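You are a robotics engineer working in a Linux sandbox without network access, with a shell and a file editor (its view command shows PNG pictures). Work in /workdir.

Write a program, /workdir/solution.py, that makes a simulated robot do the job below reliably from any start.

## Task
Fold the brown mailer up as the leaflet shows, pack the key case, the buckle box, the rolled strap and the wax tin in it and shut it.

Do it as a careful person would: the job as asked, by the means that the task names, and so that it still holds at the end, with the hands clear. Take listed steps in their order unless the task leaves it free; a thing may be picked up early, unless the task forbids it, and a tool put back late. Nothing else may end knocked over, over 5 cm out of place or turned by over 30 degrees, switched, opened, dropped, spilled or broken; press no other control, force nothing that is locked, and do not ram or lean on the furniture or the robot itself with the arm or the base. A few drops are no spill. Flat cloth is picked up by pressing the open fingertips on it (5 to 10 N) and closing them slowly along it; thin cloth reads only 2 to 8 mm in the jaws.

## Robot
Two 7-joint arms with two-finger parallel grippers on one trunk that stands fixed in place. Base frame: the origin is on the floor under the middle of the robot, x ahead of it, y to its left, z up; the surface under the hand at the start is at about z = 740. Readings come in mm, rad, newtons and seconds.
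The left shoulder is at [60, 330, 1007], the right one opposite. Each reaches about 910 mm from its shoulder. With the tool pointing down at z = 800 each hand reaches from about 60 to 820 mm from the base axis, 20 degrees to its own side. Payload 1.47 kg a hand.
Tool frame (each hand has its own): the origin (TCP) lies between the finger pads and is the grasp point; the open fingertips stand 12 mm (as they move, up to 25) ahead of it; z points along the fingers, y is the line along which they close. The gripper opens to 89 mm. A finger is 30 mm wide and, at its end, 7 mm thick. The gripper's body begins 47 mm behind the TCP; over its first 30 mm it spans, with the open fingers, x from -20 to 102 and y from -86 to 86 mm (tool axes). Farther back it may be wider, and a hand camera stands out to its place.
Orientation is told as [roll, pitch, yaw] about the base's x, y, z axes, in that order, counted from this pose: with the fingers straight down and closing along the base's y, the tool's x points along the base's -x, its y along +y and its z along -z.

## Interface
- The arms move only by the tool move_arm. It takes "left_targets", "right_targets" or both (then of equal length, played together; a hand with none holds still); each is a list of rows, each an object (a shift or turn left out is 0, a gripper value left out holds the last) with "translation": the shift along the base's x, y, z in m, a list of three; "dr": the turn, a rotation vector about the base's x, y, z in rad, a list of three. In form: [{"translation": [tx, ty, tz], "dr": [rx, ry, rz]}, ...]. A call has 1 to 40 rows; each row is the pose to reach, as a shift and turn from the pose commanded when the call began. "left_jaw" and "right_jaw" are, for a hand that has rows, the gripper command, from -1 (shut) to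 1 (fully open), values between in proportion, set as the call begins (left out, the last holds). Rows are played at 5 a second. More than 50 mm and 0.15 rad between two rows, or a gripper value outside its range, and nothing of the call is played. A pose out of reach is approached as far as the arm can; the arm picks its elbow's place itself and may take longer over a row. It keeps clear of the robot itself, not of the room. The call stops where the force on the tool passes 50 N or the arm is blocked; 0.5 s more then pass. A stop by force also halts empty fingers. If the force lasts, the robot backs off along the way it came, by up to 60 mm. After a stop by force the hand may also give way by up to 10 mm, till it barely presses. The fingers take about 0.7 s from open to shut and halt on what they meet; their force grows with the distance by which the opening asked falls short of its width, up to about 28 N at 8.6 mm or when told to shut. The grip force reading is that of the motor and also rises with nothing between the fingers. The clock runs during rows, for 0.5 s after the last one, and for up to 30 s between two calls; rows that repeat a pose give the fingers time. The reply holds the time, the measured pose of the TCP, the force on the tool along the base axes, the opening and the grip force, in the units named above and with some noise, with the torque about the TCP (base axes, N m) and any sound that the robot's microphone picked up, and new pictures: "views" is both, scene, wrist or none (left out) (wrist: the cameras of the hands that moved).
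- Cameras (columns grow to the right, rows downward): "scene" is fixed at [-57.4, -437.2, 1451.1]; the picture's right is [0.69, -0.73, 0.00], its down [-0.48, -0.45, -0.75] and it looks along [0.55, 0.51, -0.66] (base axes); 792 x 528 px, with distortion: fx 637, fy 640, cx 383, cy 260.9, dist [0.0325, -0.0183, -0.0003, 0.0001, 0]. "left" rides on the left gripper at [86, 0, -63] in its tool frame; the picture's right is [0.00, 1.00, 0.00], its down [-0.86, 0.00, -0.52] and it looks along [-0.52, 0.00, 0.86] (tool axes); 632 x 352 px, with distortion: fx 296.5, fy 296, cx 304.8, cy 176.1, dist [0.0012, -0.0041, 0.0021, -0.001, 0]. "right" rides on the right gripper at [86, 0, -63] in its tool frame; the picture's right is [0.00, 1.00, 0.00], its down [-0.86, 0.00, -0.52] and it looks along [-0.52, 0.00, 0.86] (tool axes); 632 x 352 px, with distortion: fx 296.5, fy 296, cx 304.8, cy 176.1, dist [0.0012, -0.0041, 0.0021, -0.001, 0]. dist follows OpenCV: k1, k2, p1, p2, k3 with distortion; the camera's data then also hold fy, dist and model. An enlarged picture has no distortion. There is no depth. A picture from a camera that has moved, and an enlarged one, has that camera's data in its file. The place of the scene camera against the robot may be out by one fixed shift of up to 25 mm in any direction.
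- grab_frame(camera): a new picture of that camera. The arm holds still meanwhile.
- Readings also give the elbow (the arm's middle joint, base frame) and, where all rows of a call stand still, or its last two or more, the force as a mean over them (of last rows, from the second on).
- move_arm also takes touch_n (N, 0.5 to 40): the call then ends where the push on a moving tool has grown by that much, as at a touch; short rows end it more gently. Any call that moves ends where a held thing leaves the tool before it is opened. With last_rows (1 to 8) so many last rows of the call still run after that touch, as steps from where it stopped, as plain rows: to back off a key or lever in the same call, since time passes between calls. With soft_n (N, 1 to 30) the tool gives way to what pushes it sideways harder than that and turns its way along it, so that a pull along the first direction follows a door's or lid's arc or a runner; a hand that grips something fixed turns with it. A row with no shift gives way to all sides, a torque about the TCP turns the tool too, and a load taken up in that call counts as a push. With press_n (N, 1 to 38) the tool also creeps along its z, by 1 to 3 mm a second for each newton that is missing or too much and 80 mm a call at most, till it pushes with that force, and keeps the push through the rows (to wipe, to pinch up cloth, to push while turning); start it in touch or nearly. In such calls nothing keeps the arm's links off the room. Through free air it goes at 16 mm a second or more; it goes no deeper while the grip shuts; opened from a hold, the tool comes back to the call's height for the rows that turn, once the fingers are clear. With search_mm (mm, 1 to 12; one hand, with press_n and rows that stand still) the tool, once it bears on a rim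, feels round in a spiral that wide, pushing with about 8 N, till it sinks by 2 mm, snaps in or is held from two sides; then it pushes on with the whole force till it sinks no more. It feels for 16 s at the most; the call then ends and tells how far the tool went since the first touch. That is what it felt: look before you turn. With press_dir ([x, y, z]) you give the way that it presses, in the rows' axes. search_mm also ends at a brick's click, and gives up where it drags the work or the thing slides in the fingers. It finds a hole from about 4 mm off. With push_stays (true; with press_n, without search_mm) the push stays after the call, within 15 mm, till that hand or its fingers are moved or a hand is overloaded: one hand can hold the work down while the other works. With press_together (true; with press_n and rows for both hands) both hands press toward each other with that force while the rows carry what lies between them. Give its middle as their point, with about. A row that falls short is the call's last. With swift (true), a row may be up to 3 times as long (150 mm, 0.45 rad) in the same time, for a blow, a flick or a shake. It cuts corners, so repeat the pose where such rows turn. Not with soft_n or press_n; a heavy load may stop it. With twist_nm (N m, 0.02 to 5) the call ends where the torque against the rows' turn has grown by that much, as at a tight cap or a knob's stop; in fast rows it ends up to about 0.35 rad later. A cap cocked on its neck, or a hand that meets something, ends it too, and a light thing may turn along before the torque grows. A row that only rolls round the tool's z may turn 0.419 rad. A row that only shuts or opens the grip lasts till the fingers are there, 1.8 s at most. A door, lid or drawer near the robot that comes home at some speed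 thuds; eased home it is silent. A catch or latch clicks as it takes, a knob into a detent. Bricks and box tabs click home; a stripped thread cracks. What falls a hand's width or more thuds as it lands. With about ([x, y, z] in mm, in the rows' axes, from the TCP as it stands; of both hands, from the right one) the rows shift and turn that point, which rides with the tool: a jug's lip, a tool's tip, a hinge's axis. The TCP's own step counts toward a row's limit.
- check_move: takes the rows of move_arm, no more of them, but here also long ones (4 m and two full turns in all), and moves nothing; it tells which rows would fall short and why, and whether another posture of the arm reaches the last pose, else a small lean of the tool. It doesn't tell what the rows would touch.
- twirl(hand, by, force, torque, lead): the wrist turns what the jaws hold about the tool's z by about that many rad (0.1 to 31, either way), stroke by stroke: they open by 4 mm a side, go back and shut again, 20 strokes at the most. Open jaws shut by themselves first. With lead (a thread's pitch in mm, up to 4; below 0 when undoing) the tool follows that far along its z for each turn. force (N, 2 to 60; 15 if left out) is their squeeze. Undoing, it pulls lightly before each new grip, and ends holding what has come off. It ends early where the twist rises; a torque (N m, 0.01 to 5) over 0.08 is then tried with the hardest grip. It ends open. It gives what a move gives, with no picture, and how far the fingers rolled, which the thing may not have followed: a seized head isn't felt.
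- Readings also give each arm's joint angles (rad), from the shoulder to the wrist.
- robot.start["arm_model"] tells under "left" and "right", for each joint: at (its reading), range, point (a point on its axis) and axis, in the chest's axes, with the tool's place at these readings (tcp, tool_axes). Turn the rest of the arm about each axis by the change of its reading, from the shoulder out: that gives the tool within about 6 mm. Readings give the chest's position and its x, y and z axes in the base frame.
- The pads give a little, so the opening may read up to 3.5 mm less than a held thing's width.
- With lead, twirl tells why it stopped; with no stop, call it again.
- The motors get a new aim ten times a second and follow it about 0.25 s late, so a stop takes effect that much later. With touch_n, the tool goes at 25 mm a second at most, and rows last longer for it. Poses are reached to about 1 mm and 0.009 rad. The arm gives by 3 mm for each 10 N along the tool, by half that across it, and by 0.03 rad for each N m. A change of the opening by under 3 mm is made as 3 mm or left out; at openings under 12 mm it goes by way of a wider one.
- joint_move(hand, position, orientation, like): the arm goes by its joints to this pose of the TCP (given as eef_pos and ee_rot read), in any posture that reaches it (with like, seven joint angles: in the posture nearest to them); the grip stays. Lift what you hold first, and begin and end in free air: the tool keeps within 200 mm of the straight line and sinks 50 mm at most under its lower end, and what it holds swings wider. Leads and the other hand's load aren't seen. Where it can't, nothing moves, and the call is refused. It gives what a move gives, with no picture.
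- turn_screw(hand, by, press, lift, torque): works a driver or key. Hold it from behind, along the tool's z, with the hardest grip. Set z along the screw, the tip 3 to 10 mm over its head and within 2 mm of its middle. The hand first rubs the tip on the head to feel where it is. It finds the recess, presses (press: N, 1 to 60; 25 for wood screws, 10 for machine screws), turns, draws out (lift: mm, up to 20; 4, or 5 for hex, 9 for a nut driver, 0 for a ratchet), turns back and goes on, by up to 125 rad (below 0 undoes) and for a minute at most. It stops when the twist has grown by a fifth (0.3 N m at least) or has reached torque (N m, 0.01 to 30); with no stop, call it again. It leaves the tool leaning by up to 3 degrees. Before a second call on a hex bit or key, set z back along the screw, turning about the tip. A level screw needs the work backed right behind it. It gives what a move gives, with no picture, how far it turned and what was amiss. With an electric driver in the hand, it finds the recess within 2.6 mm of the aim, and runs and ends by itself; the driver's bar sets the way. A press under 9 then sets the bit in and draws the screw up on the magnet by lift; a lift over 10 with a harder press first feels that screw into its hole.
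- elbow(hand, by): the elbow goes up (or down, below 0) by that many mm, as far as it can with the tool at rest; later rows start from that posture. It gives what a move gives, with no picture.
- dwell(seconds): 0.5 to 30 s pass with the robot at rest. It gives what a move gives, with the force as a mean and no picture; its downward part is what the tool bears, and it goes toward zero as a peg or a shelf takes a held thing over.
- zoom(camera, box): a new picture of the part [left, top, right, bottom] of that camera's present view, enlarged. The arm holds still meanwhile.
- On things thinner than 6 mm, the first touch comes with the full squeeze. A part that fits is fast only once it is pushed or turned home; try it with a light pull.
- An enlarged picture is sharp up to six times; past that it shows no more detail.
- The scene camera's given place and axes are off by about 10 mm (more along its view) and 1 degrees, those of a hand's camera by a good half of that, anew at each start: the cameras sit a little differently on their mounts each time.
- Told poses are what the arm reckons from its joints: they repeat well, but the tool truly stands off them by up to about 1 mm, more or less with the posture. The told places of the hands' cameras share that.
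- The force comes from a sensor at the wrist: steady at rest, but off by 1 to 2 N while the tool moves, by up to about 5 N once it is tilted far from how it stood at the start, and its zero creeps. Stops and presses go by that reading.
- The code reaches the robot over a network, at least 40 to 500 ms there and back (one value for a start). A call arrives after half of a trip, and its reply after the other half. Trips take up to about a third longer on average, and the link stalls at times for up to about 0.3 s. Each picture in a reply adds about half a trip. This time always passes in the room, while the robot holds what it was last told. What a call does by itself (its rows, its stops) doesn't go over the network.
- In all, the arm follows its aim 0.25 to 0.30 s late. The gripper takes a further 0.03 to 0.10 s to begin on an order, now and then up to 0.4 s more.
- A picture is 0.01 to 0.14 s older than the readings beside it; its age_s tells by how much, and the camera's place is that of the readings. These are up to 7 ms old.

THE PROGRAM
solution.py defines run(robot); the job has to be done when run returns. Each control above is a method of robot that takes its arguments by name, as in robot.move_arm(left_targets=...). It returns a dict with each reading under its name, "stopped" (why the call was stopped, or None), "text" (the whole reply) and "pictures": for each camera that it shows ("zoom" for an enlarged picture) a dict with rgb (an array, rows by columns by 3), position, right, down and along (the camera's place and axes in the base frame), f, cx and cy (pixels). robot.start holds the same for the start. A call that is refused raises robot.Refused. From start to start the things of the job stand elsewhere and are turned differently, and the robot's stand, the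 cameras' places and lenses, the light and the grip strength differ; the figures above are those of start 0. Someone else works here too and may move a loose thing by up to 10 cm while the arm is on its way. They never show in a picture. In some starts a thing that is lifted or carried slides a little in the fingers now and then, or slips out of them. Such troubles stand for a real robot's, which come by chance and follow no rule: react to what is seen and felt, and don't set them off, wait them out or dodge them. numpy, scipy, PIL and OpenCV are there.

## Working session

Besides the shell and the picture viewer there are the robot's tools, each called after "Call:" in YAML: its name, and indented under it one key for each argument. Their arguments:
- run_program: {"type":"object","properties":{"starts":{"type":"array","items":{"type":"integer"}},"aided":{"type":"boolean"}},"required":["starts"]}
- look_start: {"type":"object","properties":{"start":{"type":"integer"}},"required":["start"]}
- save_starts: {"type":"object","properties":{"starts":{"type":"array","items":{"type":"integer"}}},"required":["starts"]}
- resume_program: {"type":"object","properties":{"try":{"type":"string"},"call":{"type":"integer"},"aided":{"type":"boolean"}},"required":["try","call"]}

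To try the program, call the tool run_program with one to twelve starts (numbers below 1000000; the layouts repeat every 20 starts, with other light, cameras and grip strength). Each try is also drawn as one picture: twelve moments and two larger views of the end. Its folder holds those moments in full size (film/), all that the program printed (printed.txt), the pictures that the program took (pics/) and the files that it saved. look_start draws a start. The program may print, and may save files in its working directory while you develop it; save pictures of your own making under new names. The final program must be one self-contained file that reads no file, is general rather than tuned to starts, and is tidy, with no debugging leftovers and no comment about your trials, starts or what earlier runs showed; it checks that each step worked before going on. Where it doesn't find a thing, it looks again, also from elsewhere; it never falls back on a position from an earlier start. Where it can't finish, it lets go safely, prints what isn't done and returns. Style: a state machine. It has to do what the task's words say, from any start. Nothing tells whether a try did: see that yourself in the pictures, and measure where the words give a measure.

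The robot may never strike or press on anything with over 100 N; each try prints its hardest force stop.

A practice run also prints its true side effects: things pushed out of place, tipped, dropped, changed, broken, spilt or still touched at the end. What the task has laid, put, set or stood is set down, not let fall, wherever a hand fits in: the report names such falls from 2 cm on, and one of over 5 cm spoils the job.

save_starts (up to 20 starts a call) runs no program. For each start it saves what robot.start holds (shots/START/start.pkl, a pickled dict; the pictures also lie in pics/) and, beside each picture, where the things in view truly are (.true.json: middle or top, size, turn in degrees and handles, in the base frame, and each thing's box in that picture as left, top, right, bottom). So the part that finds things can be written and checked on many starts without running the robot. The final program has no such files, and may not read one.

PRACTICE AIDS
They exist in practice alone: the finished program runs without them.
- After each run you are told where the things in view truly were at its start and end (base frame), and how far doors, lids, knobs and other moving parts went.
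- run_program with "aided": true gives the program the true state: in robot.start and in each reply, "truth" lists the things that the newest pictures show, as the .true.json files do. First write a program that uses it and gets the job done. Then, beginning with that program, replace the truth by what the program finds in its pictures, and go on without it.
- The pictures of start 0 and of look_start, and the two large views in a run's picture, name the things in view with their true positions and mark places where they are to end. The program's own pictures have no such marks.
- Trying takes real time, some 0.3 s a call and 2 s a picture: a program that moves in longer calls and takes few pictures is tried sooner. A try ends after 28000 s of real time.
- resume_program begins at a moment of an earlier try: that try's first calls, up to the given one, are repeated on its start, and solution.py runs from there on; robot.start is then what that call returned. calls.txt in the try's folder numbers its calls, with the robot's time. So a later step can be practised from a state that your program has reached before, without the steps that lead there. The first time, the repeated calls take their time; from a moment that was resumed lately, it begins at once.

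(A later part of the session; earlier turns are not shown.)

```bash
cd /workdir && cat src/d_poses.py src/f_main.py dev/main.py dev/dbg.py; tail -30 solution.py
```

```text
# ---------------------------------------------------------------- where the hands go
# Tool poses in the mailer's frame. `angle` is that of the crease being folded.

PRY_OPENING = 60


def lowest(pose):
    """The height of the lowest corner of the closed fingertips."""
    return pose([(a * x, b * y, tip_reach(0) - z) for a in (1, -1) for b in (1, -1)
                 for x, y, z in ((15.5, 7, 0), (8.5, 13, 8))])[:, 2].min()


def standing(x, y, towards, tilt, camera):
    """Closed fingers that stand on the flat card."""
    pose = fingers(vec(x, y, 0), lean(towards, tilt), camera)
    return pose + Z * (CARD - lowest(pose))


def touching(panel, point, back, camera):
    """Closed fingers whose tips touch the outside of a panel at a point of the blank."""
    pose = fingers(panel(point), back, camera)
    across = pose.R[:, :2]
    return pose - across @ (vec(15.5, 8) * np.tanh(3 * panel.R[:, 2] @ across))


def above(pose, height=130):
    return pose + Z * max(0, height - pose.p[2])


def aside(side, pose):
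    """Where a hand that is turned like `pose` is well clear of the mailer."""
    return Pose((-30, side * 270, above(pose).p[2] + 40), pose.R)


def post(side):
    """From where a hand's camera sees the whole mailer."""
    return viewing(vec(20, 0, 20), lean(vec(-0.15, side, 0), 40), side * Y, 440)


def in_notch(side, gap, height):
    """Closed fingers in one of two opposite notches of the flat blank."""
    return fingers(vec(side * (80.5 + gap), side * (166.5 + gap), height), Z, X)


def on_floor(side):
    return standing(-3, side * 50, side * Y, 20, side * Y)


def at_wing_edge(angle, radius=171, under=0, tilt=6):
    """One finger at the far edge of the left wing, which lifts the lid and the back wall, or `under` mm past it."""
    slant = turn(Z, np.degrees(np.arctan(0.355 * max(cos(angle), 0))))
    point = vec(64 + radius * cos(angle) + 1.5 * sin(angle), 116, 1.5 + radius * sin(angle) - 1.5 * cos(angle))
    back = turn(X, -np.interp(angle, [20, 70], [0, 15])) @ lean(slant @ X, tilt)
    return fingers(point - back * under, back, slant @ Y, PRY_OPENING, slant @ X)


def behind_lid(angle, radius=170):
    """The same finger wedged under the wing's edge."""
    return at_wing_edge(angle, radius, np.interp(angle, [1, 8.5, 20, 100], [0, 22, 22, 16]),
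                        np.interp(angle, [10, 40, 90, 150], [22, 15, 6, 14]))


def at_front_edge(angle, radius=62, under=0, tilt=7):
    """One finger at the free edge of the front wall, or `under` mm past it."""
    wall = vec(-cos(angle), 0, sin(angle))
    point = vec(-64, 62, 1.5) + wall * radius - 1.5 * vec(sin(angle), 0, cos(angle))
    back = turn(X, np.interp(angle, [30, 90], [0, 10])) @ lean(-X, tilt)
    return fingers(point - (back if angle < 90 + tilt else wall) * under, back, -Y, PRY_OPENING, -X)


def on_front_wall(angle):
    return touching(folded("front", {"front": angle}), vec(-117, 62, 0), turn(X, 10) @ lean(-X, 20), -Y)


def on_ear(side, wall, wall_angle, angle, radius=42, gap=0):
    ear, back = f"{HAND[side]} {wall} ear", wall == "back"
    panel = folded(ear, {wall: wall_angle, ear: angle})
    out = turn(Z, side * back * np.interp(angle, [-20, 40, 130], [-20, 0, 32])) @ (side * Y)
    point = vec(76 if back else -82, side * (100 + radius), -gap)
    pose = touching(panel, point, lean(out, 33), out)
    pose.p[2] = fingers(panel(point), lean(out, 33), out).p[2]
    return pose + Z * max(0, 7 - lowest(pose))


def over_ear(side, wall, angle, gap=0):
    """Closed fingers on the upper edge of an ear that is folded in; pressing it down draws its wall upright."""
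    ear, way = f"{HAND[side]} {wall} ear", 1 if wall == "back" else -1
    point = folded(ear, {wall: angle, ear: 84})(vec(way * (117.5 + gap), side * 142.5, 1.5))
    return fingers(point, lean(-X, 18), side * Y) + Z * (2.5 if wall == "back" else 4)


def at_side_edge(side, angle):
    """Closed fingers at the front edge of a side flap."""
    return fingers(vec(-75.5, side * (103 + 102 * cos(angle)), 102 * sin(angle)), Z, X)


def across_side(side, out, height, tilt=0, opening=0, finger=None, pitch=17):
    """Fingers that close across a side wall."""
    return fingers(vec(-30, side * out, height), turn(X, -side * tilt) @ lean(-X, pitch), X, opening, finger)


def under_side(side, angle, radius=113):
    return across_side(side, 107 + radius * cos(angle) + 9 * sin(angle), 1.5 + radius * sin(angle) - 9 * cos(angle),
                       35, 0, -side * Y, np.interp(angle, [20, 70], [0, 17]))


def rolling(side, angle, opening, tilt, outer=86):
    """Open fingers, the inner one on the inner wall, which has been rolled over by `angle`."""
    name, half = HAND[side], (angle + 90 - outer) / 2
    panel = folded(name + " inner", {name + " outer": outer, name + " top": half, name + " inner": half})
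    R, normal = across_side(side, 0, 0, tilt).R, panel.R[:, 2]
    inward = R[:, 1] * np.sign(R[:, 1] @ (-side * Y))
    point = panel(vec(0, side * 219, -15.5 * abs(R[:, 0] @ normal) - max(0, 7 * inward @ normal)))
    return across_side(side, side * point[1], point[2], tilt, opening, -side * Y)


def on_side_wall(side):
    return fingers(vec(-35, side * 99.5, 68.5), lean(-X, 10), side * Y)


def before_lid(angle):
    """Closed fingers at the inside of the upright lid."""
    return fingers(lid_panel("lid", angle)(vec(272, -50, CARD + 7)), lean(-X, 35), -Y)


def on_good(good):
    """The grip on a thing, in its own frame; it leans away from the lid the more, the nearer the thing goes to it."""
    pitch = np.interp(good.spot[0], [-10, 27], [0, 17])
    return fingers(vec(0, 0, good.grip + 15.5 * sin(pitch)), lean(-X, pitch), -X, good.width)


def beside_good(good, y, height):
    """Fingers that push a thing along the box's floor, when its middle is at `y`."""
    x, pitch = max(good.spot[0], -16), np.interp(good.spot[0], [-16, 15], [0, 12])
    y -= np.sign(good.pushed) * (good.width / 2 + 15.5)
    return fingers(vec(x, y, height + 15 * sin(pitch)), lean(-X, pitch), Y, 16)


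def lid_panel(name, lid, angle=0):
    return folded(name, {name: angle, "back": 89.6, "lid": lid})


def on_wing(side, angle, lid=0, tilt=2, out=0):
    back = X * cos(tilt) + side * Y * sin(tilt)
    return lid_panel(HAND[side] + " wing", lid, angle) @ fingers(vec(213, side * 125, 1.5) + back * out, back, -side * Y)


def on_lid(angle, radius, y, gap=0):
    back = lean(X, np.interp(angle, [45, 70], [15, 0]))
    return touching(lid_panel("lid", angle), vec(127 + radius, y, -gap), back, -Y)


def behind_box(gap=0):
    return fingers(vec(80.5 + gap, -25, 42), turn(X, -33) @ lean(X, 12), X, 56)


def on_tuck(lid, angle, out=0):
    """Fingers that pinch the tuck from its right end."""
    return lid_panel("tuck", lid, angle) @ fingers(vec(293, -62 - out, 1.5), -Y, -X)


def astride_tuck(lid, angle, radius, opening=54):
    """Open fingers astride the tuck's crease: one tip on the tuck at `radius`, the other on the lid."""
    extra = CARD / 2 * np.tan(np.radians(angle / 2))
    along = np.sqrt(opening ** 2 - ((radius + extra) * sin(angle)) ** 2) - (radius + extra) * cos(angle) - extra
    front = lid_panel("tuck", lid, angle)(vec(252 + radius, -25, 0))
    rear = lid_panel("lid", lid)(vec(252 - along, -25, 0))
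    return fingers((front + rear) / 2, np.cross(rear - front, Y), -Y, opening)


# Where the mailer is worked on: the place wished for (x, y, yaw), how readily it yields below and above that, the
# points that sweep the table on the way there, those that need free room there and those that must be over the table.
Station = namedtuple("Station", "place below above sweeps needs on_table")


def station(place, below, above, panels, hands, on_table):
    sweeps = np.vstack([RIMS[name][0] for name in PANELS if any(word in name for word in panels)])
    hands, on_table = (np.array([(x, y, 0) for x, y in points], float) for points in (hands, on_table))
    return Station(vec(*place), vec(*below), vec(*above), sweeps, np.vstack([sweeps, hands]), on_table)


FOR_WALLS = station((440, 205, 18), (6, 14, 2), (20, 12, 2), PANELS, [(265, 130), (250, 160)], [(-130, 45), (-130, 80)])
FOR_SIDES = station((470, 210, 18), (8, 10, 1.5), (8, 6, 1.5), ("floor", "outer", "inner"),
                    both_sides([(-50, 255), (-10, 255)]), both_sides([(-85, 205)]))
FOR_LID = station((500, 150, 22), (8, 6, 1), (6, 6, 1), ("floor",), both_sides([(210, 60)]), both_sides([(-64, 103)]))


def run(robot):
    Job(robot).run()

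GUIDE=False; RESUME=None; STOP=None; GIVEUP=3
class Quit(Exception): pass
class DevJob(Job):
    def __init__(s,robot):
        Job.__init__(s,robot); robot.job=s; s.looks=[]; s.snaps=[]; s.troubles=0; s.shot=[]
    def snap(s):
        P=lambda p:(p.p.tolist(),p.R.tolist())
        return dict(n=s.robot.n,tag=s.robot.tag,mounts={k:v.tolist() for k,v in s.mounts.items()},mailer=s.mailer and (s.mailer.place.tolist(),{k:float(v) for k,v in s.mailer.angles.items()}),unseen={k:float(v) for k,v in s.unseen.items()},
            places=[s.places[id(k)].tolist() if id(k) in s.places else None for k in (FOR_WALLS,FOR_SIDES,FOR_LID)],goods={k:P(v) for k,v in s.goods.items()},packed=sorted(s.packed),checked=sorted(s.checked),board=list(map(float,s.board)))
    def restore(s,d):
        s.mounts={k:np.array(v) for k,v in d['mounts'].items()}; s.adopt(Mailer(*d['mailer'])); s.unseen=d['unseen']; s.places={id(k):np.array(v) for k,v in zip((FOR_WALLS,FOR_SIDES,FOR_LID),d['places']) if v}
        s.goods={k:Pose(v[0],np.array(v[1])) for k,v in d['goods'].items()}; s.packed=set(d['packed']); s.checked=set(d['checked']); s.board=np.array(d['board'])
        s.room=Room.__new__(Room); s.room.clear,s.room.inland,s.room.free=[cv2.resize(np.array(a,np.float32),TableMap.SHAPE[::-1]) for a in d['room']]
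    def save(s):
        s.robot.dump(); pickle.dump(dict(looks=s.looks,snaps=s.snaps,room=s.room and (s.room.clear,s.room.inland,s.room.free*1.0)),open('looks.pkl','wb'))
    def wrap(s,name,f):
        def g():
            s.robot.tag=name; s.snaps.append(s.snap()); s.save(); trace(f'== {name} at call {s.robot.n} t{s.robot.t:.0f}')
            if name==STOP or s.troubles>=GIVEUP: raise Quit()
            try: f()
            except (Trouble,s.robot.Refused) as e: s.troubles+=1; trace('!! ',repr(e)); print(f'[{s.robot.n}] ',end=''); raise
        return g
    def states(s): return {k:(s.wrap(k,f),met) for k,(f,met) in Job.states(s).items()}
    def recover(s): s.wrap('recover',lambda:Job.recover(s))()
    def view(s,name):
        v=Job.view(s,name); v.n=s.robot.n; s.shot.append((s.robot.n,name)); s.lastviews=(getattr(s,'lastviews',[])+[v])[-2:]
        s.looks.append(dict(kind='view',n=s.robot.n,name=name,tag=s.robot.tag,things=dict(s.robot.things),held=s.held,mount=v.mount,tool=(tool_pose(s.arms.last,RIGHT).p,tool_pose(s.arms.last,RIGHT).R)))
        return v
    def judged(s,f,kind,views=None):
        r=s.robot; before=s.mailer; unseen=dict(s.unseen); s.shot=[(v.n,v.name) for v in views or []]; t=time.process_time(); err=None
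        try: f()
        except Trouble as e: err=e
        dt=time.process_time()-t; m=s.mailer
        s.looks.append(dict(kind=kind,shots=s.shot,tag=r.tag,before=before and (before.place,before.angles),unseen=unseen,after=m and (m.place,m.angles),truth=r.box and (r.place(),dict(r.ang)),mounts=dict(s.mounts),err=str(err)))
        if m is not None:
            msg=f'   {kind} {m.place} misfit {m.misfit(views or s.lastviews):.3f} {dt:.1f}s'
            if r.box:
                d=m.place-r.place(); bad={abbr(k):(round(v),round(r.ang[k])) for k,v in m.angles.items() if abs(v-r.ang.get(k,v))>4}
                msg+=f' err {d} {bad or ""}'
                if GUIDE and (err or np.abs(d[:2]).max()>2.5 or abs(d[2])>1.2):
                    msg+=f' GUIDED {err}'; print(r.n,r.tag,msg); s.adopt(Mailer(r.place(),{**m.angles,**r.ang})); s.unseen={}; err=None
            trace(msg)
        if err: raise err
    def look(s,views): s.judged(lambda:Job.look(s,views),'look',views)
    def measure(s): s.judged(lambda:Job.measure(s),'measure')
    def survey(s): s.judged(lambda:Job.survey(s),'survey')
    def goal_frame(s,st):
        r=Job.goal_frame(s,st); trace('   goal',r[0]); return r
_fg=fit_good
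def fit_good(good,views,guess,*a):
    p,sh=_fg(good,views,guess,*a); name=[k for k,g in GOODS.items() if g is good][0]; t=SPY.things.get(name)
    if a and a[0] in((4,0,4,0),(8,8,0,4)) or a and a[0]==(4,4,0,4) and views[0].camera.p[2]<1050: trace(f'   good {name} {p.p} {p.yaw:.1f} share {sh:.2f} moved {p.p-guess.p}',*(['err',p(Z*good.rims[1][0]/2)-t['centre'],'%.1f'%((p.yaw-t['yaw']+90)%180-90)] if t else []))
    return p,sh
def run(robot):
    global SPY
    robot=SPY=Spy(robot,RESUME['n'] if RESUME else 0); job=DevJob(robot)
    if RESUME: job.restore(RESUME)
    try: job.run()
    except Quit: pass
    finally:
        job.save(); print('end',robot.tag,'call',robot.n,'t',round(robot.t),'shorts',robot.shorts)

# ---- development aids
import pickle, time, traceback
np.set_printoptions(precision=1, suppress=True, linewidth=200)
def trace(*a):
    with open('trace.txt','a') as f: print(*a,file=f)
def tname(n):
    n=n.replace('brown mailer ','')
    if n in('front wall','back wall'): return n.split()[0]
    if 'tuck' in n: return 'tuck'
    return n.replace(' lid wing',' wing').replace(' outer wall',' outer').replace(' wall top',' top').replace(' inner wall',' inner')
def abbr(k): return ''.join(w[0] for w in k.split()).upper() if ' ' in k else k
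class Spy:
    """wraps the robot, logs every call"""
    def __init__(s,robot,n=0):
        s.r=robot; s.start=robot.start; s.Refused=robot.Refused; s.log=[]; s.ang={}; s.box=None; s.things={}; s.n=n; s.tag=''; s.line=(0,); s.job=None; s.t=0; s.shorts=[]
        s.note(robot.start,'start')
    def dump(s): pickle.dump(s.log,open('log.pkl','wb'))
    def note(s,r,what):
        old=dict(s.things)
        for t in r.get('truth',[]):
            if t['name']=='brown mailer': s.box=t
            elif 'now' in t: s.ang[tname(t['name'])]=t['now']
            else: s.things[t['name']]=t
        for k,t in s.things.items():
            if k in old and 'centre' in t and np.abs(np.subtract(t['centre'],old[k]['centre'])).max()>3 and not(s.job and s.job.held==k): trace('   MOVED',k,old[k]['centre'],'->',t['centre'],t.get('yaw'),t.get('tilt'))
        if 'left_eef_pos' not in r: return
        s.t=r['t']; j=s.job
        e={k:v for k,v in r.items() if k not in('pictures','truth','arm_model')}; e.update(ang=dict(s.ang),box=s.box,things=dict(s.things),n=s.n,tag=s.tag,what=what,belief=(j.mailer.place,j.mailer.angles) if j and j.mailer else None)
        s.log.append(e)
        if s.n%25==0: s.dump()
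        M=j.arms.frame.R if j else np.eye(3)
        f=lambda h:' '.join('%.0f'%v for v in np.array(r.get(h+'_mean force',r[h+'_force']))@M)
        prev=s.log[-2]['ang'] if len(s.log)>1 else {}
        ch=' '.join(f"{abbr(k)}={v:.0f}" for k,v in s.ang.items() if abs(v-prev.get(k,0))>1.5)
< truncated lines 288-332 >
..., 683, 682, 682, 682, 682, 682, 682, 682, 682, 682, 682, 682, 682, 682], [187, 190, 193, 197, 200, 203, 210, 219, 229, 239, 248, 258, 270, 283, 295, 308, 321, 334, 346, 359, 372, 385, 398, 411, 427, 443, 459, 475, 491, 507, 523, 539, 555, 571, 587, 603, 619, 635, 651, 667, 683, 698, 702, 702, 702, 702, 702, 702, 702, 702, 702, 702, 702, 702, 702, 702, 702, 702, 702, 702, 702, 702, 702, 702, 702, 701, 699, 698, 698, 698, 698, 698, 698, 698, 698, 698, 698, 698, 698, 698]], [[0, 0, 0, 0, 0, 0, 0, 0, 0, 0, 0, 0, 0, 0, 0, 0, 0, 0, 0, 0, 0, 0, 0, 0, 0, 0, 0, 0, 0, 0, 0, 0, 0, 0, 0, 0, 0, 0, 0, 0, 0, 0, 0, 0, 0, 0, 0, 0, 0, 0, 0, 0, 0, 0, 0, 0, 0, 0, 0, 0, 0, 0, 0, 0, 0, 0, 0, 0, 0, 0, 0, 0, 0, 0, 0, 0, 0, 0, 0, 0], [0, 0, 0, 0, 0, 0, 0, 0, 0, 0, 0, 0, 0, 0, 0, 0, 0, 0, 0, 0, 0, 0, 0, 0, 0, 0, 0, 0, 0, 0, 0, 0, 0, 0, 0, 0, 0, 0, 0, 0, 0, 0, 0, 0, 0, 0, 0, 0, 0, 0, 0, 0, 0, 0, 0, 0, 0, 0, 0, 0, 0, 0, 0, 0, 0, 0, 0, 0, 0, 0, 0, 0, 0, 0, 0, 0, 0, 0, 0, 0], [0, 0, 0, 0, 0, 0, 0, 0, 0, 0, 0, 0, 0, 0, 0, 0, 0, 0, 0, 0, 0, 0, 0, 0, 0, 0, 0, 0, 0, 0, 0, 0, 0, 0, 0, 0, 0, 0, 0, 0, 0, 0, 0, 0, 0, 0, 0, 0, 0, 0, 0, 0, 0, 0, 0, 0, 0, 0, 0, 0, 0, 0, 0, 0, 0, 0, 0, 0, 0, 0, 0, 0, 0, 0, 0, 0, 0, 0, 0, 0], [0, 0, 0, 0, 0, 0, 0, 0, 0, 0, 0, 0, 0, 0, 0, 0, 0, 0, 0, 0, 0, 0, 0, 0, 0, 0, 0, 0, 0, 0, 0, 0, 0, 0, 0, 0, 0, 0, 0, 0, 0, 0, 0, 0, 0, 0, 0, 0, 0, 0, 0, 0, 0, 0, 0, 0, 0, 0, 0, 0, 0, 0, 0, 0, 0, 0, 0, 0, 0, 0, 0, 0, 0, 0, 0, 0, 0, 0, 0, 0], [0, 0, 0, 0, 0, 0, 0, 0, 0, 0, 0, 0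, 0, 0, 0, 0, 0, 0, 0, 0, 0, 0, 0, 0, 0, 0, 0, 0, 0, 0, 0, 0, 0, 0, 0, 0, 0, 0, 0, 0, 0, 0, 0, 0, 0, 0, 0, 0, 0, 0, 0, 0, 0, 0, 0, 0, 0, 0, 0, 0, 0, 0, 0, 0, 0, 0, 0, 0, 0, 0, 0, 0, 0, 0, 0, 0, 0, 0, 0, 0], [0, 0, 0, 0, 0, 0, 0, 0, 0, 0, 0, 0, 0, 0, 0, 0, 0, 0, 0, 0, 0, 0, 0, 0, 0, 0, 0, 0, 0, 0, 0, 0, 0, 0, 0, 0, 0, 0, 0, 0, 0, 0, 0, 0, 0, 0, 0, 0, 0, 0, 0, 0, 0, 0, 0, 0, 0, 0, 0, 0, 0, 0, 0, 0, 0, 0, 0, 0, 0, 0, 0, 0, 0, 0, 0, 0, 0, 0, 0, 0], [0, 0, 0, 0, 0, 0, 0, 0, 0, 0, 0, 0, 0, 0, 0, 0, 0, 0, 0, 0, 0, 0, 0, 0, 0, 0, 0, 0, 0, 0, 0, 0, 0, 0, 0, 0, 0, 0, 0, 0, 0, 0, 0, 0, 0, 0, 0, 0, 0, 0, 0, 0, 0, 0, 0, 0, 0, 0, 0, 0, 0, 0, 0, 0, 0, 0, 0, 0, 0, 0, 0, 0, 0, 0, 0, 0, 0, 0, 0, 0], [0, 0, 0, 0, 0, 0, 0, 0, 0, 0, 0, 0, 0, 0, 0, 0, 0, 0, 0, 0, 0, 0, 0, 0, 0, 0, 0, 0, 0, 0, 0, 0, 0, 0, 0, 0, 0, 0, 0, 0, 0, 0, 0, 0, 0, 0, 0, 0, 0, 0, 0, 0, 0, 0, 0, 0, 0, 0, 0, 0, 0, 0, 0, 0, 0, 0, 0, 0, 0, 0, 0, 0, 0, 0, 0, 0, 0, 0, 0, 0], [0, 0, 0, 0, 0, 0, 0, 0, 0, 0, 0, 0, 0, 0, 0, 0, 0, 0, 0, 0, 0, 0, 0, 0, 0, 0, 0, 0, 0, 0, 0, 0, 0, 0, 0, 0, 0, 0, 0, 0, 0, 0, 0, 0, 0, 0, 0, 0, 0, 0, 0, 0, 0, 0, 0, 0, 0, 0, 0, 0, 0, 0, 0, 0, 0, 0, 0, 0, 0, 0, 0, 0, 0, 0, 0, 0, 0, 0, 0, 0], [0, 0, 0, 0, 0, 0, 0, 0, 0, 0, 0, 0, 0, 0, 0, 0, 0, 0, 0, 0, 0, 0, 0, 0, 0, 0, 0, 0, 0, 0, 0, 0, 0, 0, 0, 0, 0, 0, 0, 0, 0, 0, 0, 0, 0, 0, 0, 0, 0, 0, 0, 0, 0, 0, 0, 0, 0, 0, 0, 0, 0, 0, 0, 0, 0, 0, 0, 0, 0, 0, 0, 0, 0, 0, 0, 0, 0, 0, 0, 0], [0, 0, 0, 0, 0, 0, 0, 0, 0, 0, 0, 0, 0, 0, 0, 0, 0, 0, 0, 0, 0, 0, 0, 0, 0, 0, 0, 0, 0, 0, 0, 0, 0, 0, 0, 0, 0, 0, 0, 0, 0, 0, 0, 0, 0, 0, 0, 0, 0, 0, 0, 0, 0, 0, 0, 0, 0, 0, 0, 0, 0, 0, 0, 0, 0, 0, 0, 0, 0, 0, 0, 0, 0, 0, 0, 0, 0, 0, 0, 0], [0, 0, 0, 0, 0, 0, 0, 0, 0, 0, 0, 0, 0, 0, 0, 0, 0, 0, 0, 0, 0, 0, 0, 0, 0, 0, 0, 0, 0, 0, 0, 0, 0, 0, 0, 0, 0, 0, 0, 0, 0, 0, 0, 0, 0, 0, 0,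 0, 0, 0, 0, 0, 0, 0, 0, 0, 0, 0, 0, 0, 0, 0, 0, 0, 0, 0, 0, 0, 0, 0, 0, 0, 0, 0, 0, 0, 0, 0, 0, 0], [0, 0, 0, 0, 0, 0, 0, 0, 0, 0, 0, 0, 0, 0, 0, 0, 0, 0, 0, 0, 0, 0, 0, 0, 0, 0, 0, 0, 0, 0, 0, 0, 0, 0, 0, 0, 0, 0, 0, 0, 0, 0, 0, 0, 0, 0, 0, 0, 0, 0, 0, 0, 0, 0, 0, 0, 0, 0, 0, 0, 0, 0, 0, 0, 0, 0, 0, 0, 0, 0, 0, 0, 0, 0, 0, 0, 0, 0, 0, 0], [0, 0, 0, 0, 0, 0, 0, 0, 0, 0, 0, 0, 0, 0, 0, 0, 0, 0, 0, 0, 0, 0, 0, 0, 0, 0, 0, 0, 0, 0, 0, 0, 0, 0, 0, 0, 0, 0, 0, 0, 0, 0, 0, 0, 0, 0, 0, 0, 0, 0, 0, 0, 0, 0, 0, 0, 0, 0, 0, 0, 0, 0, 0, 0, 0, 0, 0, 0, 0, 0, 0, 0, 0, 0, 0, 0, 0, 0, 0, 0], [0, 0, 0, 0, 0, 0, 0, 0, 0, 0, 0, 0, 0, 0, 0, 0, 0, 0, 0, 0, 0, 0, 0, 0, 0, 0, 0, 0, 0, 0, 0, 0, 0, 0, 0, 0, 0, 0, 0, 0, 0, 0, 0, 0, 0, 0, 0, 0, 0, 0, 0, 0, 0, 0, 0, 0, 0, 0, 0, 0, 0, 0, 0, 0, 0, 0, 0, 0, 0, 0, 0, 0, 0, 0, 0, 0, 0, 0, 0, 0], [0, 0, 0, 0, 0, 0, 0, 0, 0, 0, 0, 0, 0, 0, 0, 0, 0, 0, 0, 0, 0, 0, 0, 0, 0, 0, 0, 0, 0, 0, 0, 0, 0, 0, 0, 0, 1, 1, 1, 1, 1, 0, 0, 0, 0, 0, 0, 0, 0, 0, 0, 0, 0, 0, 0, 0, 0, 0, 0, 0, 0, 0, 0, 0, 0, 0, 0, 0, 0, 0, 0, 0, 0, 0, 0, 0, 0, 0, 0, 0], [0, 0, 0, 0, 0, 0, 0, 0, 0, 0, 0, 0, 0, 0, 0, 0, 0, 0, 0, 0, 0, 0, 0, 1, 1, 1, 1, 1, 1, 1, 1, 1, 1, 1, 1, 1, 1, 1, 1, 1, 1, 1, 1, 1, 1, 1, 1, 1, 1, 1, 1, 1, 1, 1, 1, 1, 1, 1, 1, 1, 1, 1, 1, 1, 1, 1, 1, 1, 1, 1, 1, 1, 1, 1, 1, 1, 1, 1, 1, 1], [0, 0, 0, 1, 1, 1, 1, 1, 0, 0, 0, 0, 1, 1, 1, 1, 1, 1, 1, 0, 0, 0, 0, 1, 1, 1, 1, 1, 1, 1, 1, 1, 1, 1, 1, 1, 1, 1, 1, 1, 1, 1, 1, 1, 1, 1, 1, 1, 1, 1, 1, 1, 1, 1, 1, 1, 1, 1, 1, 1, 1, 1, 1, 1, 1, 1, 1, 1, 1, 1, 1, 1, 1, 1, 1, 1, 1, 1, 1, 1], [0, 0, 0, 1, 1, 1, 1, 1, 1, 1, 1, 1, 1, 1, 1, 1, 1, 1, 1, 1, 0, 0, 0, 1, 1, 1, 1, 1, 1, 1, 1, 1, 1, 1, 1, 1, 1, 1, 1, 1, 1, 1, 1, 1, 1, 1, 1, 1, 1, 1, 1, 1, 1, 1, 1, 1, 1, 1, 1, 1, 1, 1, 1, 1, 1, 1, 1, 1, 1, 1, 1, 1, 1, 1, 1, 1, 1, 1, 1, 1], [0, 0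, 0, 1, 1, 1, 1, 1, 1, 1, 1, 1, 1, 1, 1, 1, 1, 1, 1, 1, 1, 1, 1, 1, 1, 1, 1, 1, 1, 1, 1, 1, 1, 1, 1, 1, 1, 1, 1, 1, 1, 1, 1, 1, 1, 1, 1, 1, 1, 1, 1, 1, 1, 1, 1, 1, 1, 1, 1, 1, 1, 1, 1, 1, 1, 1, 1, 1, 1, 1, 1, 1, 1, 1, 1, 1, 1, 1, 1, 1], [0, 0, 0, 1, 1, 1, 1, 1, 1, 1, 1, 1, 1, 1, 1, 1, 1, 1, 1, 1, 1, 1, 1, 1, 1, 1, 1, 1, 1, 1, 1, 1, 1, 1, 1, 1, 1, 1, 1, 1, 1, 1, 1, 1, 1, 1, 1, 1, 1, 1, 1, 1, 1, 1, 1, 1, 1, 1, 1, 1, 1, 1, 1, 1, 1, 1, 1, 1, 1, 1, 1, 1, 1, 1, 1, 1, 1, 1, 1, 1], [0, 0, 0, 1, 1, 1, 1, 1, 1, 1, 1, 1, 1, 1, 1, 1, 1, 1, 1, 1, 1, 1, 1, 1, 1, 1, 1, 1, 1, 1, 1, 1, 1, 1, 1, 1, 1, 1, 1, 1, 1, 1, 1, 1, 1, 1, 1, 1, 1, 1, 1, 1, 1, 1, 1, 1, 1, 1, 1, 1, 1, 1, 1, 1, 1, 1, 1, 1, 1, 1, 1, 1, 1, 1, 1, 1, 1, 1, 1, 1], [0, 0, 0, 1, 1, 1, 1, 1, 1, 1, 1, 1, 1, 1, 1, 1, 1, 1, 1, 1, 1, 1, 1, 1, 1, 1, 1, 1, 1, 1, 1, 1, 1, 1, 1, 1, 1, 1, 1, 1, 1, 1, 1, 1, 1, 1, 1, 1, 1, 1, 1, 1, 1, 1, 1, 1, 1, 1, 1, 1, 1, 1, 1, 1, 1, 1, 1, 1, 1, 1, 1, 1, 1, 1, 1, 1, 1, 1, 1, 1], [0, 0, 0, 1, 1, 1, 1, 1, 1, 1, 1, 1, 1, 1, 1, 1, 1, 1, 1, 1, 1, 1, 1, 1, 1, 1, 1, 1, 1, 1, 1, 1, 1, 1, 1, 1, 1, 1, 1, 1, 1, 1, 1, 1, 1, 1, 1, 1, 1, 1, 1, 1, 1, 1, 1, 1, 1, 1, 1, 1, 1, 1, 1, 1, 1, 1, 1, 1, 1, 1, 1, 1, 1, 1, 1, 1, 1, 1, 1, 1], [0, 0, 0, 1, 1, 1, 1, 1, 1, 1, 1, 1, 1, 1, 1, 1, 1, 1, 1, 1, 1, 1, 1, 1, 1, 1, 1, 1, 1, 1, 1, 1, 1, 1, 1, 1, 1, 1, 1, 1, 1, 1, 1, 1, 1, 1, 1, 1, 1, 1, 1, 1, 1, 1, 1, 1, 1, 1, 1, 1, 1, 1, 1, 1, 1, 1, 1, 1, 1, 1, 1, 1, 1, 1, 1, 1, 1, 1, 1, 1], [0, 0, 0, 0, 1, 1, 1, 1, 1, 1, 1, 1, 1, 1, 1, 1, 1, 1, 1, 1, 1, 1, 1, 1, 1, 1, 1, 1, 1, 1, 1, 1, 1, 1, 1, 1, 1, 1, 1, 1, 1, 1, 1, 1, 1, 1, 1, 1, 1, 1, 1, 1, 1, 1, 1, 1, 1, 1, 1, 1, 1, 1, 1, 1, 1, 1, 1, 1, 1, 1, 1, 1, 1, 1, 1, 1, 1, 1, 1, 1], [0, 0, 0, 0, 1, 1, 1, 1, 1, 1, 1, 1, 1, 1, 1, 1, 1, 1, 1, 1, 1, 1, 1, 0, 0, 1, 1, 1, 1, 1, 1, 1, 1, 1, 1, 1, 1,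 1, 1, 1, 1, 1, 1, 1, 1, 1, 1, 1, 1, 1, 1, 1, 1, 1, 1, 1, 1, 1, 1, 1, 1, 1, 1, 1, 1, 1, 1, 1, 1, 1, 1, 1, 1, 1, 1, 1, 1, 1, 1, 1], [0, 0, 0, 0, 0, 0, 1, 1, 1, 1, 1, 1, 1, 1, 1, 1, 1, 0, 0, 0, 0, 0, 0, 0, 0, 1, 1, 1, 1, 1, 1, 1, 1, 1, 1, 1, 1, 1, 1, 1, 1, 1, 1, 1, 1, 1, 1, 1, 1, 1, 1, 1, 1, 1, 1, 1, 1, 1, 1, 1, 1, 1, 1, 1, 1, 1, 1, 1, 1, 1, 1, 1, 1, 1, 1, 1, 1, 1, 1, 1], [0, 0, 0, 0, 0, 0, 0, 1, 1, 1, 1, 1, 1, 0, 0, 0, 0, 0, 0, 0, 0, 0, 0, 0, 0, 0, 1, 1, 1, 1, 1, 1, 1, 1, 1, 1, 1, 1, 1, 1, 1, 1, 1, 1, 1, 1, 1, 1, 1, 1, 1, 1, 1, 1, 1, 1, 1, 1, 1, 1, 1, 1, 1, 1, 1, 1, 1, 1, 1, 1, 1, 1, 1, 1, 1, 1, 1, 1, 1, 1], [0, 0, 0, 0, 0, 0, 0, 1, 1, 1, 1, 1, 1, 0, 0, 0, 0, 0, 0, 0, 0, 0, 0, 0, 0, 0, 1, 1, 1, 1, 1, 1, 1, 1, 1, 1, 1, 1, 1, 1, 1, 1, 1, 1, 1, 1, 1, 1, 1, 1, 1, 1, 1, 1, 1, 1, 1, 1, 1, 1, 1, 1, 1, 1, 1, 1, 1, 1, 1, 1, 1, 1, 1, 1, 1, 1, 1, 1, 1, 1], [0, 0, 0, 0, 0, 0, 0, 1, 1, 1, 1, 1, 1, 1, 1, 0, 0, 0, 0, 0, 0, 0, 0, 0, 0, 0, 1, 1, 1, 1, 1, 1, 1, 1, 1, 1, 1, 1, 1, 1, 1, 1, 1, 1, 1, 1, 1, 1, 1, 1, 1, 1, 1, 1, 1, 1, 1, 1, 1, 1, 1, 1, 1, 1, 1, 1, 1, 1, 1, 1, 1, 1, 1, 1, 1, 1, 1, 1, 1, 1], [0, 0, 0, 0, 0, 0, 1, 1, 1, 1, 1, 1, 1, 0, 0, 0, 0, 0, 0, 0, 0, 0, 0, 0, 0, 0, 1, 1, 1, 1, 1, 1, 1, 1, 1, 1, 1, 1, 1, 1, 1, 1, 1, 1, 1, 1, 1, 1, 1, 1, 1, 1, 1, 1, 1, 1, 1, 1, 1, 1, 1, 1, 1, 1, 1, 1, 1, 1, 1, 1, 1, 1, 1, 1, 1, 1, 1, 1, 1, 1], [0, 0, 0, 0, 0, 0, 1, 1, 1, 1, 1, 1, 1, 0, 0, 0, 0, 0, 0, 0, 0, 0, 0, 0, 0, 0, 1, 1, 1, 1, 1, 1, 1, 1, 1, 1, 1, 1, 1, 1, 1, 1, 1, 1, 1, 1, 1, 1, 1, 1, 1, 1, 1, 1, 1, 1, 1, 1, 1, 1, 1, 1, 1, 1, 1, 1, 1, 1, 1, 1, 1, 1, 1, 1, 1, 1, 1, 1, 1, 1], [0, 0, 0, 0, 0, 1, 1, 1, 1, 1, 1, 1, 1, 0, 0, 0, 0, 0, 0, 0, 0, 0, 0, 0, 0, 0, 1, 1, 1, 1, 1, 1, 1, 1, 1, 1, 1, 1, 1, 1, 1, 1, 1, 1, 1, 1, 1, 1, 1, 1, 1, 1, 1, 1, 1, 1, 1, 1, 1, 1, 1, 1, 1, 1, 1, 1, 1, 1, 1, 1, 1, 1, 1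, 1, 1, 1, 1, 1, 1, 1], [0, 0, 0, 1, 1, 1, 1, 1, 1, 1, 1, 1, 1, 0, 0, 0, 0, 0, 0, 0, 0, 0, 0, 0, 0, 0, 0, 1, 1, 1, 1, 1, 1, 1, 1, 1, 1, 1, 1, 1, 1, 1, 1, 1, 1, 1, 1, 1, 1, 1, 1, 1, 1, 1, 1, 1, 1, 1, 1, 1, 1, 1, 1, 1, 1, 1, 1, 1, 1, 1, 1, 1, 1, 1, 1, 1, 1, 1, 1, 1], [0, 1, 1, 1, 1, 1, 1, 1, 1, 1, 1, 1, 1, 0, 0, 0, 0, 0, 0, 0, 0, 0, 0, 0, 0, 0, 0, 1, 1, 1, 1, 1, 1, 1, 1, 1, 1, 1, 1, 1, 1, 1, 1, 1, 1, 1, 1, 1, 1, 1, 1, 1, 1, 1, 1, 1, 1, 1, 1, 1, 1, 1, 1, 1, 1, 1, 1, 1, 1, 1, 1, 1, 1, 1, 1, 1, 1, 1, 1, 1], [0, 1, 1, 1, 1, 1, 1, 1, 1, 1, 1, 1, 1, 0, 0, 0, 0, 0, 0, 0, 0, 0, 0, 0, 0, 0, 0, 1, 1, 1, 1, 1, 1, 1, 1, 1, 1, 1, 1, 1, 1, 1, 1, 1, 1, 1, 1, 1, 1, 1, 1, 1, 1, 1, 1, 1, 1, 1, 1, 1, 1, 1, 1, 1, 1, 1, 1, 1, 1, 1, 1, 1, 1, 1, 1, 1, 1, 1, 1, 1], [0, 1, 1, 1, 1, 1, 1, 1, 1, 1, 1, 1, 1, 0, 0, 0, 0, 0, 0, 0, 0, 0, 0, 0, 0, 0, 0, 1, 1, 1, 1, 1, 1, 1, 1, 1, 1, 1, 1, 1, 1, 1, 1, 1, 1, 1, 1, 1, 1, 1, 1, 1, 1, 1, 1, 1, 1, 1, 1, 1, 1, 1, 1, 1, 1, 1, 1, 1, 1, 1, 1, 1, 1, 1, 1, 1, 1, 1, 1, 1], [0, 1, 1, 1, 1, 1, 1, 1, 1, 1, 1, 1, 1, 0, 0, 0, 0, 0, 0, 0, 0, 0, 0, 1, 1, 1, 1, 1, 1, 1, 1, 1, 1, 1, 1, 1, 1, 1, 1, 1, 1, 1, 1, 1, 1, 1, 1, 1, 1, 1, 1, 1, 1, 1, 1, 1, 1, 1, 1, 1, 1, 1, 1, 1, 1, 1, 1, 1, 1, 1, 1, 1, 1, 1, 1, 1, 1, 1, 1, 1], [0, 1, 1, 1, 1, 1, 1, 1, 1, 1, 1, 1, 1, 1, 0, 0, 0, 1, 1, 1, 1, 1, 1, 1, 1, 1, 1, 1, 1, 1, 1, 1, 1, 1, 1, 1, 1, 1, 1, 1, 1, 1, 1, 1, 1, 1, 1, 1, 1, 1, 1, 1, 1, 1, 1, 1, 1, 1, 1, 1, 1, 1, 1, 1, 1, 1, 1, 1, 1, 1, 1, 1, 1, 1, 1, 1, 1, 1, 1, 1], [0, 1, 1, 1, 1, 1, 1, 1, 1, 1, 1, 1, 1, 1, 1, 1, 1, 1, 1, 1, 1, 1, 1, 1, 1, 1, 1, 1, 1, 1, 1, 1, 1, 1, 1, 1, 1, 1, 1, 1, 1, 1, 1, 1, 1, 1, 1, 1, 1, 1, 1, 1, 1, 1, 1, 1, 1, 1, 1, 1, 1, 1, 1, 1, 1, 1, 1, 1, 1, 1, 1, 1, 1, 1, 0, 0, 0, 0, 0, 0], [0, 1, 1, 1, 1, 1, 1, 1, 1, 1, 1, 1, 1, 1, 1, 1, 1, 1, 1, 1, 1, 1, 1, 1, 1, 1, 1, 1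, 1, 1, 1, 1, 1, 1, 1, 1, 1, 1, 1, 1, 1, 1, 1, 1, 1, 1, 1, 1, 1, 1, 1, 1, 1, 1, 1, 1, 1, 1, 1, 1, 1, 1, 1, 1, 1, 1, 1, 1, 0, 0, 0, 0, 0, 0, 0, 0, 0, 0, 0, 0], [0, 1, 1, 1, 1, 1, 1, 1, 1, 1, 1, 1, 1, 1, 1, 1, 1, 1, 1, 1, 1, 1, 1, 1, 1, 1, 1, 1, 1, 1, 1, 1, 1, 1, 1, 1, 1, 1, 1, 1, 1, 1, 1, 1, 1, 1, 1, 1, 1, 1, 1, 1, 1, 1, 1, 1, 1, 1, 1, 1, 1, 1, 1, 1, 1, 1, 1, 0, 0, 0, 0, 0, 0, 0, 0, 0, 0, 0, 0, 0], [0, 1, 1, 1, 1, 1, 1, 1, 1, 1, 1, 1, 1, 1, 1, 1, 1, 1, 1, 1, 1, 1, 1, 1, 1, 1, 1, 1, 1, 1, 1, 1, 1, 1, 1, 1, 1, 1, 1, 1, 1, 1, 1, 1, 1, 1, 1, 1, 1, 1, 1, 1, 1, 1, 1, 1, 1, 1, 1, 1, 1, 1, 1, 1, 1, 1, 1, 1, 0, 0, 0, 0, 0, 0, 0, 0, 0, 0, 0, 0], [0, 1, 1, 1, 1, 1, 1, 1, 1, 1, 1, 1, 1, 1, 1, 1, 1, 1, 1, 1, 1, 1, 1, 1, 1, 1, 1, 1, 1, 1, 1, 1, 1, 1, 1, 1, 1, 1, 1, 1, 1, 1, 1, 1, 1, 1, 1, 1, 1, 1, 1, 1, 1, 1, 1, 1, 1, 1, 1, 1, 1, 1, 1, 1, 1, 1, 1, 1, 0, 0, 0, 0, 0, 0, 0, 0, 0, 0, 0, 0], [0, 1, 1, 1, 1, 1, 1, 1, 1, 1, 1, 1, 1, 1, 1, 1, 1, 1, 1, 1, 1, 1, 1, 1, 1, 1, 1, 1, 1, 1, 1, 1, 1, 1, 1, 1, 1, 1, 1, 1, 1, 1, 1, 1, 1, 1, 1, 1, 1, 1, 1, 1, 1, 1, 1, 1, 1, 1, 1, 1, 1, 1, 1, 1, 1, 1, 1, 1, 0, 0, 0, 0, 0, 0, 0, 0, 0, 0, 0, 0], [1, 1, 1, 1, 1, 1, 1, 1, 1, 1, 1, 1, 1, 1, 1, 1, 1, 1, 1, 1, 1, 1, 1, 1, 1, 1, 1, 1, 1, 1, 1, 1, 1, 1, 1, 1, 1, 1, 1, 1, 1, 1, 1, 1, 1, 1, 1, 1, 1, 1, 1, 1, 1, 1, 1, 1, 1, 1, 1, 1, 1, 1, 1, 1, 1, 1, 1, 1, 0, 0, 0, 0, 0, 0, 0, 0, 0, 0, 0, 0], [1, 1, 1, 1, 1, 1, 1, 1, 1, 1, 1, 1, 1, 1, 1, 1, 1, 1, 1, 1, 1, 1, 1, 1, 1, 1, 1, 1, 1, 1, 1, 1, 1, 1, 1, 1, 1, 1, 1, 1, 1, 1, 1, 1, 1, 1, 1, 1, 1, 1, 1, 1, 1, 1, 0, 0, 1, 1, 1, 1, 1, 1, 1, 1, 1, 1, 1, 1, 1, 0, 0, 0, 0, 0, 0, 0, 0, 0, 0, 0], [1, 1, 1, 1, 1, 1, 1, 1, 1, 1, 1, 1, 1, 1, 1, 1, 1, 1, 1, 1, 1, 1, 1, 1, 1, 1, 1, 1, 1, 1, 1, 1, 1, 1, 1, 1, 1, 1, 1, 1, 1, 1, 1, 1, 1, 1, 1, 1, 1, 1, 0, 0, 0, 0, 0, 0, 0, 1, 1, 1, 1, 1, 1,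 1, 1, 1, 1, 1, 1, 1, 1, 1, 0, 0, 0, 0, 0, 0, 0, 0], [1, 1, 1, 1, 1, 1, 1, 1, 1, 1, 1, 1, 1, 1, 1, 1, 1, 1, 1, 1, 1, 1, 1, 1, 1, 1, 1, 1, 1, 1, 1, 1, 1, 1, 1, 1, 1, 1, 1, 1, 1, 1, 1, 1, 1, 0, 0, 0, 0, 0, 0, 0, 0, 0, 0, 0, 0, 1, 1, 1, 1, 1, 1, 1, 1, 1, 1, 1, 1, 1, 1, 1, 1, 1, 0, 0, 0, 0, 0, 0], [1, 1, 1, 1, 1, 1, 1, 1, 1, 1, 1, 1, 1, 1, 1, 1, 1, 1, 1, 1, 1, 1, 1, 1, 1, 1, 1, 1, 1, 1, 1, 1, 1, 1, 1, 1, 1, 1, 1, 1, 0, 0, 0, 0, 0, 0, 0, 0, 0, 0, 0, 0, 0, 0, 0, 0, 0, 1, 1, 1, 1, 1, 1, 1, 1, 1, 1, 1, 1, 1, 1, 1, 1, 1, 1, 1, 1, 0, 0, 0], [1, 1, 1, 1, 1, 1, 1, 1, 1, 1, 1, 1, 1, 1, 1, 1, 1, 1, 1, 1, 1, 1, 1, 1, 1, 1, 1, 1, 1, 1, 1, 0, 1, 1, 1, 1, 0, 0, 0, 0, 0, 0, 0, 0, 0, 0, 0, 0, 0, 0, 0, 0, 0, 0, 0, 0, 0, 1, 1, 1, 1, 1, 1, 1, 1, 1, 1, 1, 1, 1, 1, 1, 1, 1, 1, 1, 1, 1, 1, 0], [1, 1, 0, 1, 0, 0, 1, 1, 0, 1, 1, 0, 1, 1, 1, 1, 1, 1, 1, 1, 1, 1, 1, 1, 1, 1, 1, 1, 0, 0, 0, 0, 0, 0, 0, 0, 0, 0, 0, 0, 0, 0, 0, 0, 0, 0, 0, 0, 0, 0, 0, 0, 0, 0, 0, 0, 0, 0, 1, 1, 1, 1, 1, 1, 1, 1, 1, 1, 1, 1, 1, 1, 1, 1, 1, 1, 1, 1, 1, 1], [0, 0, 0, 0, 0, 0, 0, 0, 0, 0, 0, 0, 0, 0, 0, 0, 0, 0, 0, 0, 1, 1, 1, 1, 1, 1, 0, 0, 0, 0, 0, 0, 0, 0, 0, 0, 0, 0, 0, 0, 0, 0, 0, 0, 0, 0, 0, 0, 0, 0, 0, 0, 0, 0, 0, 0, 0, 0, 1, 1, 1, 1, 1, 1, 1, 1, 1, 1, 1, 1, 1, 1, 1, 1, 1, 1, 1, 1, 1, 1], [0, 0, 0, 0, 0, 0, 0, 0, 0, 0, 0, 0, 0, 0, 0, 0, 0, 0, 0, 0, 1, 1, 1, 0, 0, 0, 0, 0, 0, 0, 0, 0, 0, 0, 0, 0, 0, 0, 0, 0, 0, 0, 0, 0, 0, 0, 0, 0, 0, 0, 0, 0, 0, 0, 0, 0, 0, 0, 1, 1, 1, 1, 1, 1, 1, 1, 1, 1, 1, 1, 1, 1, 1, 1, 1, 1, 1, 1, 1, 1], [0, 0, 0, 0, 0, 0, 0, 0, 0, 0, 0, 0, 0, 0, 0, 0, 0, 0, 0, 0, 1, 0, 0, 0, 0, 0, 0, 0, 0, 0, 0, 0, 0, 0, 0, 0, 0, 0, 0, 0, 0, 0, 0, 0, 0, 0, 0, 0, 0, 0, 0, 0, 0, 0, 0, 0, 0, 0, 1, 1, 0, 1, 1, 1, 1, 1, 1, 1, 1, 1, 1, 1, 1, 1, 1, 1, 1, 1, 1, 1], [0, 0, 0, 0, 0, 0, 0, 0, 0, 0, 0, 0, 0, 0, 0, 0, 0, 0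, 0, 0, 0, 0, 0, 0, 0, 0, 0, 0, 0, 0, 0, 0, 0, 0, 0, 0, 0, 0, 0, 0, 0, 0, 0, 0, 0, 0, 0, 0, 0, 0, 0, 0, 0, 0, 0, 0, 0, 0, 1, 1, 0, 0, 0, 0, 0, 0, 0, 1, 1, 1, 1, 1, 1, 1, 1, 1, 1, 1, 1, 1], [0, 0, 0, 0, 0, 0, 0, 0, 0, 0, 0, 0, 0, 0, 0, 0, 0, 0, 0, 0, 0, 0, 0, 0, 0, 0, 0, 0, 0, 0, 0, 0, 0, 0, 0, 0, 0, 0, 0, 0, 0, 0, 0, 0, 0, 0, 0, 0, 0, 0, 0, 0, 0, 0, 0, 0, 0, 0, 0, 0, 0, 0, 0, 0, 0, 0, 0, 0, 1, 1, 1, 1, 1, 1, 1, 1, 1, 1, 1, 1], [0, 0, 0, 0, 0, 0, 0, 0, 0, 0, 0, 0, 0, 0, 0, 0, 0, 0, 0, 0, 0, 0, 0, 0, 0, 0, 0, 0, 0, 0, 0, 0, 0, 0, 0, 0, 0, 0, 0, 0, 0, 0, 0, 0, 0, 0, 0, 0, 0, 0, 0, 0, 0, 0, 0, 0, 0, 0, 0, 0, 0, 0, 0, 0, 0, 0, 0, 0, 0, 0, 1, 1, 1, 1, 1, 1, 1, 1, 1, 1], [0, 0, 0, 0, 0, 0, 0, 0, 0, 0, 0, 0, 0, 0, 0, 0, 0, 0, 0, 0, 0, 0, 0, 0, 0, 0, 0, 0, 0, 0, 0, 0, 0, 0, 0, 0, 0, 0, 0, 0, 0, 0, 0, 0, 0, 0, 0, 0, 0, 0, 0, 0, 0, 0, 0, 0, 0, 0, 0, 0, 0, 0, 0, 0, 0, 0, 0, 0, 0, 0, 0, 1, 1, 1, 1, 1, 1, 1, 1, 1]]]}
```

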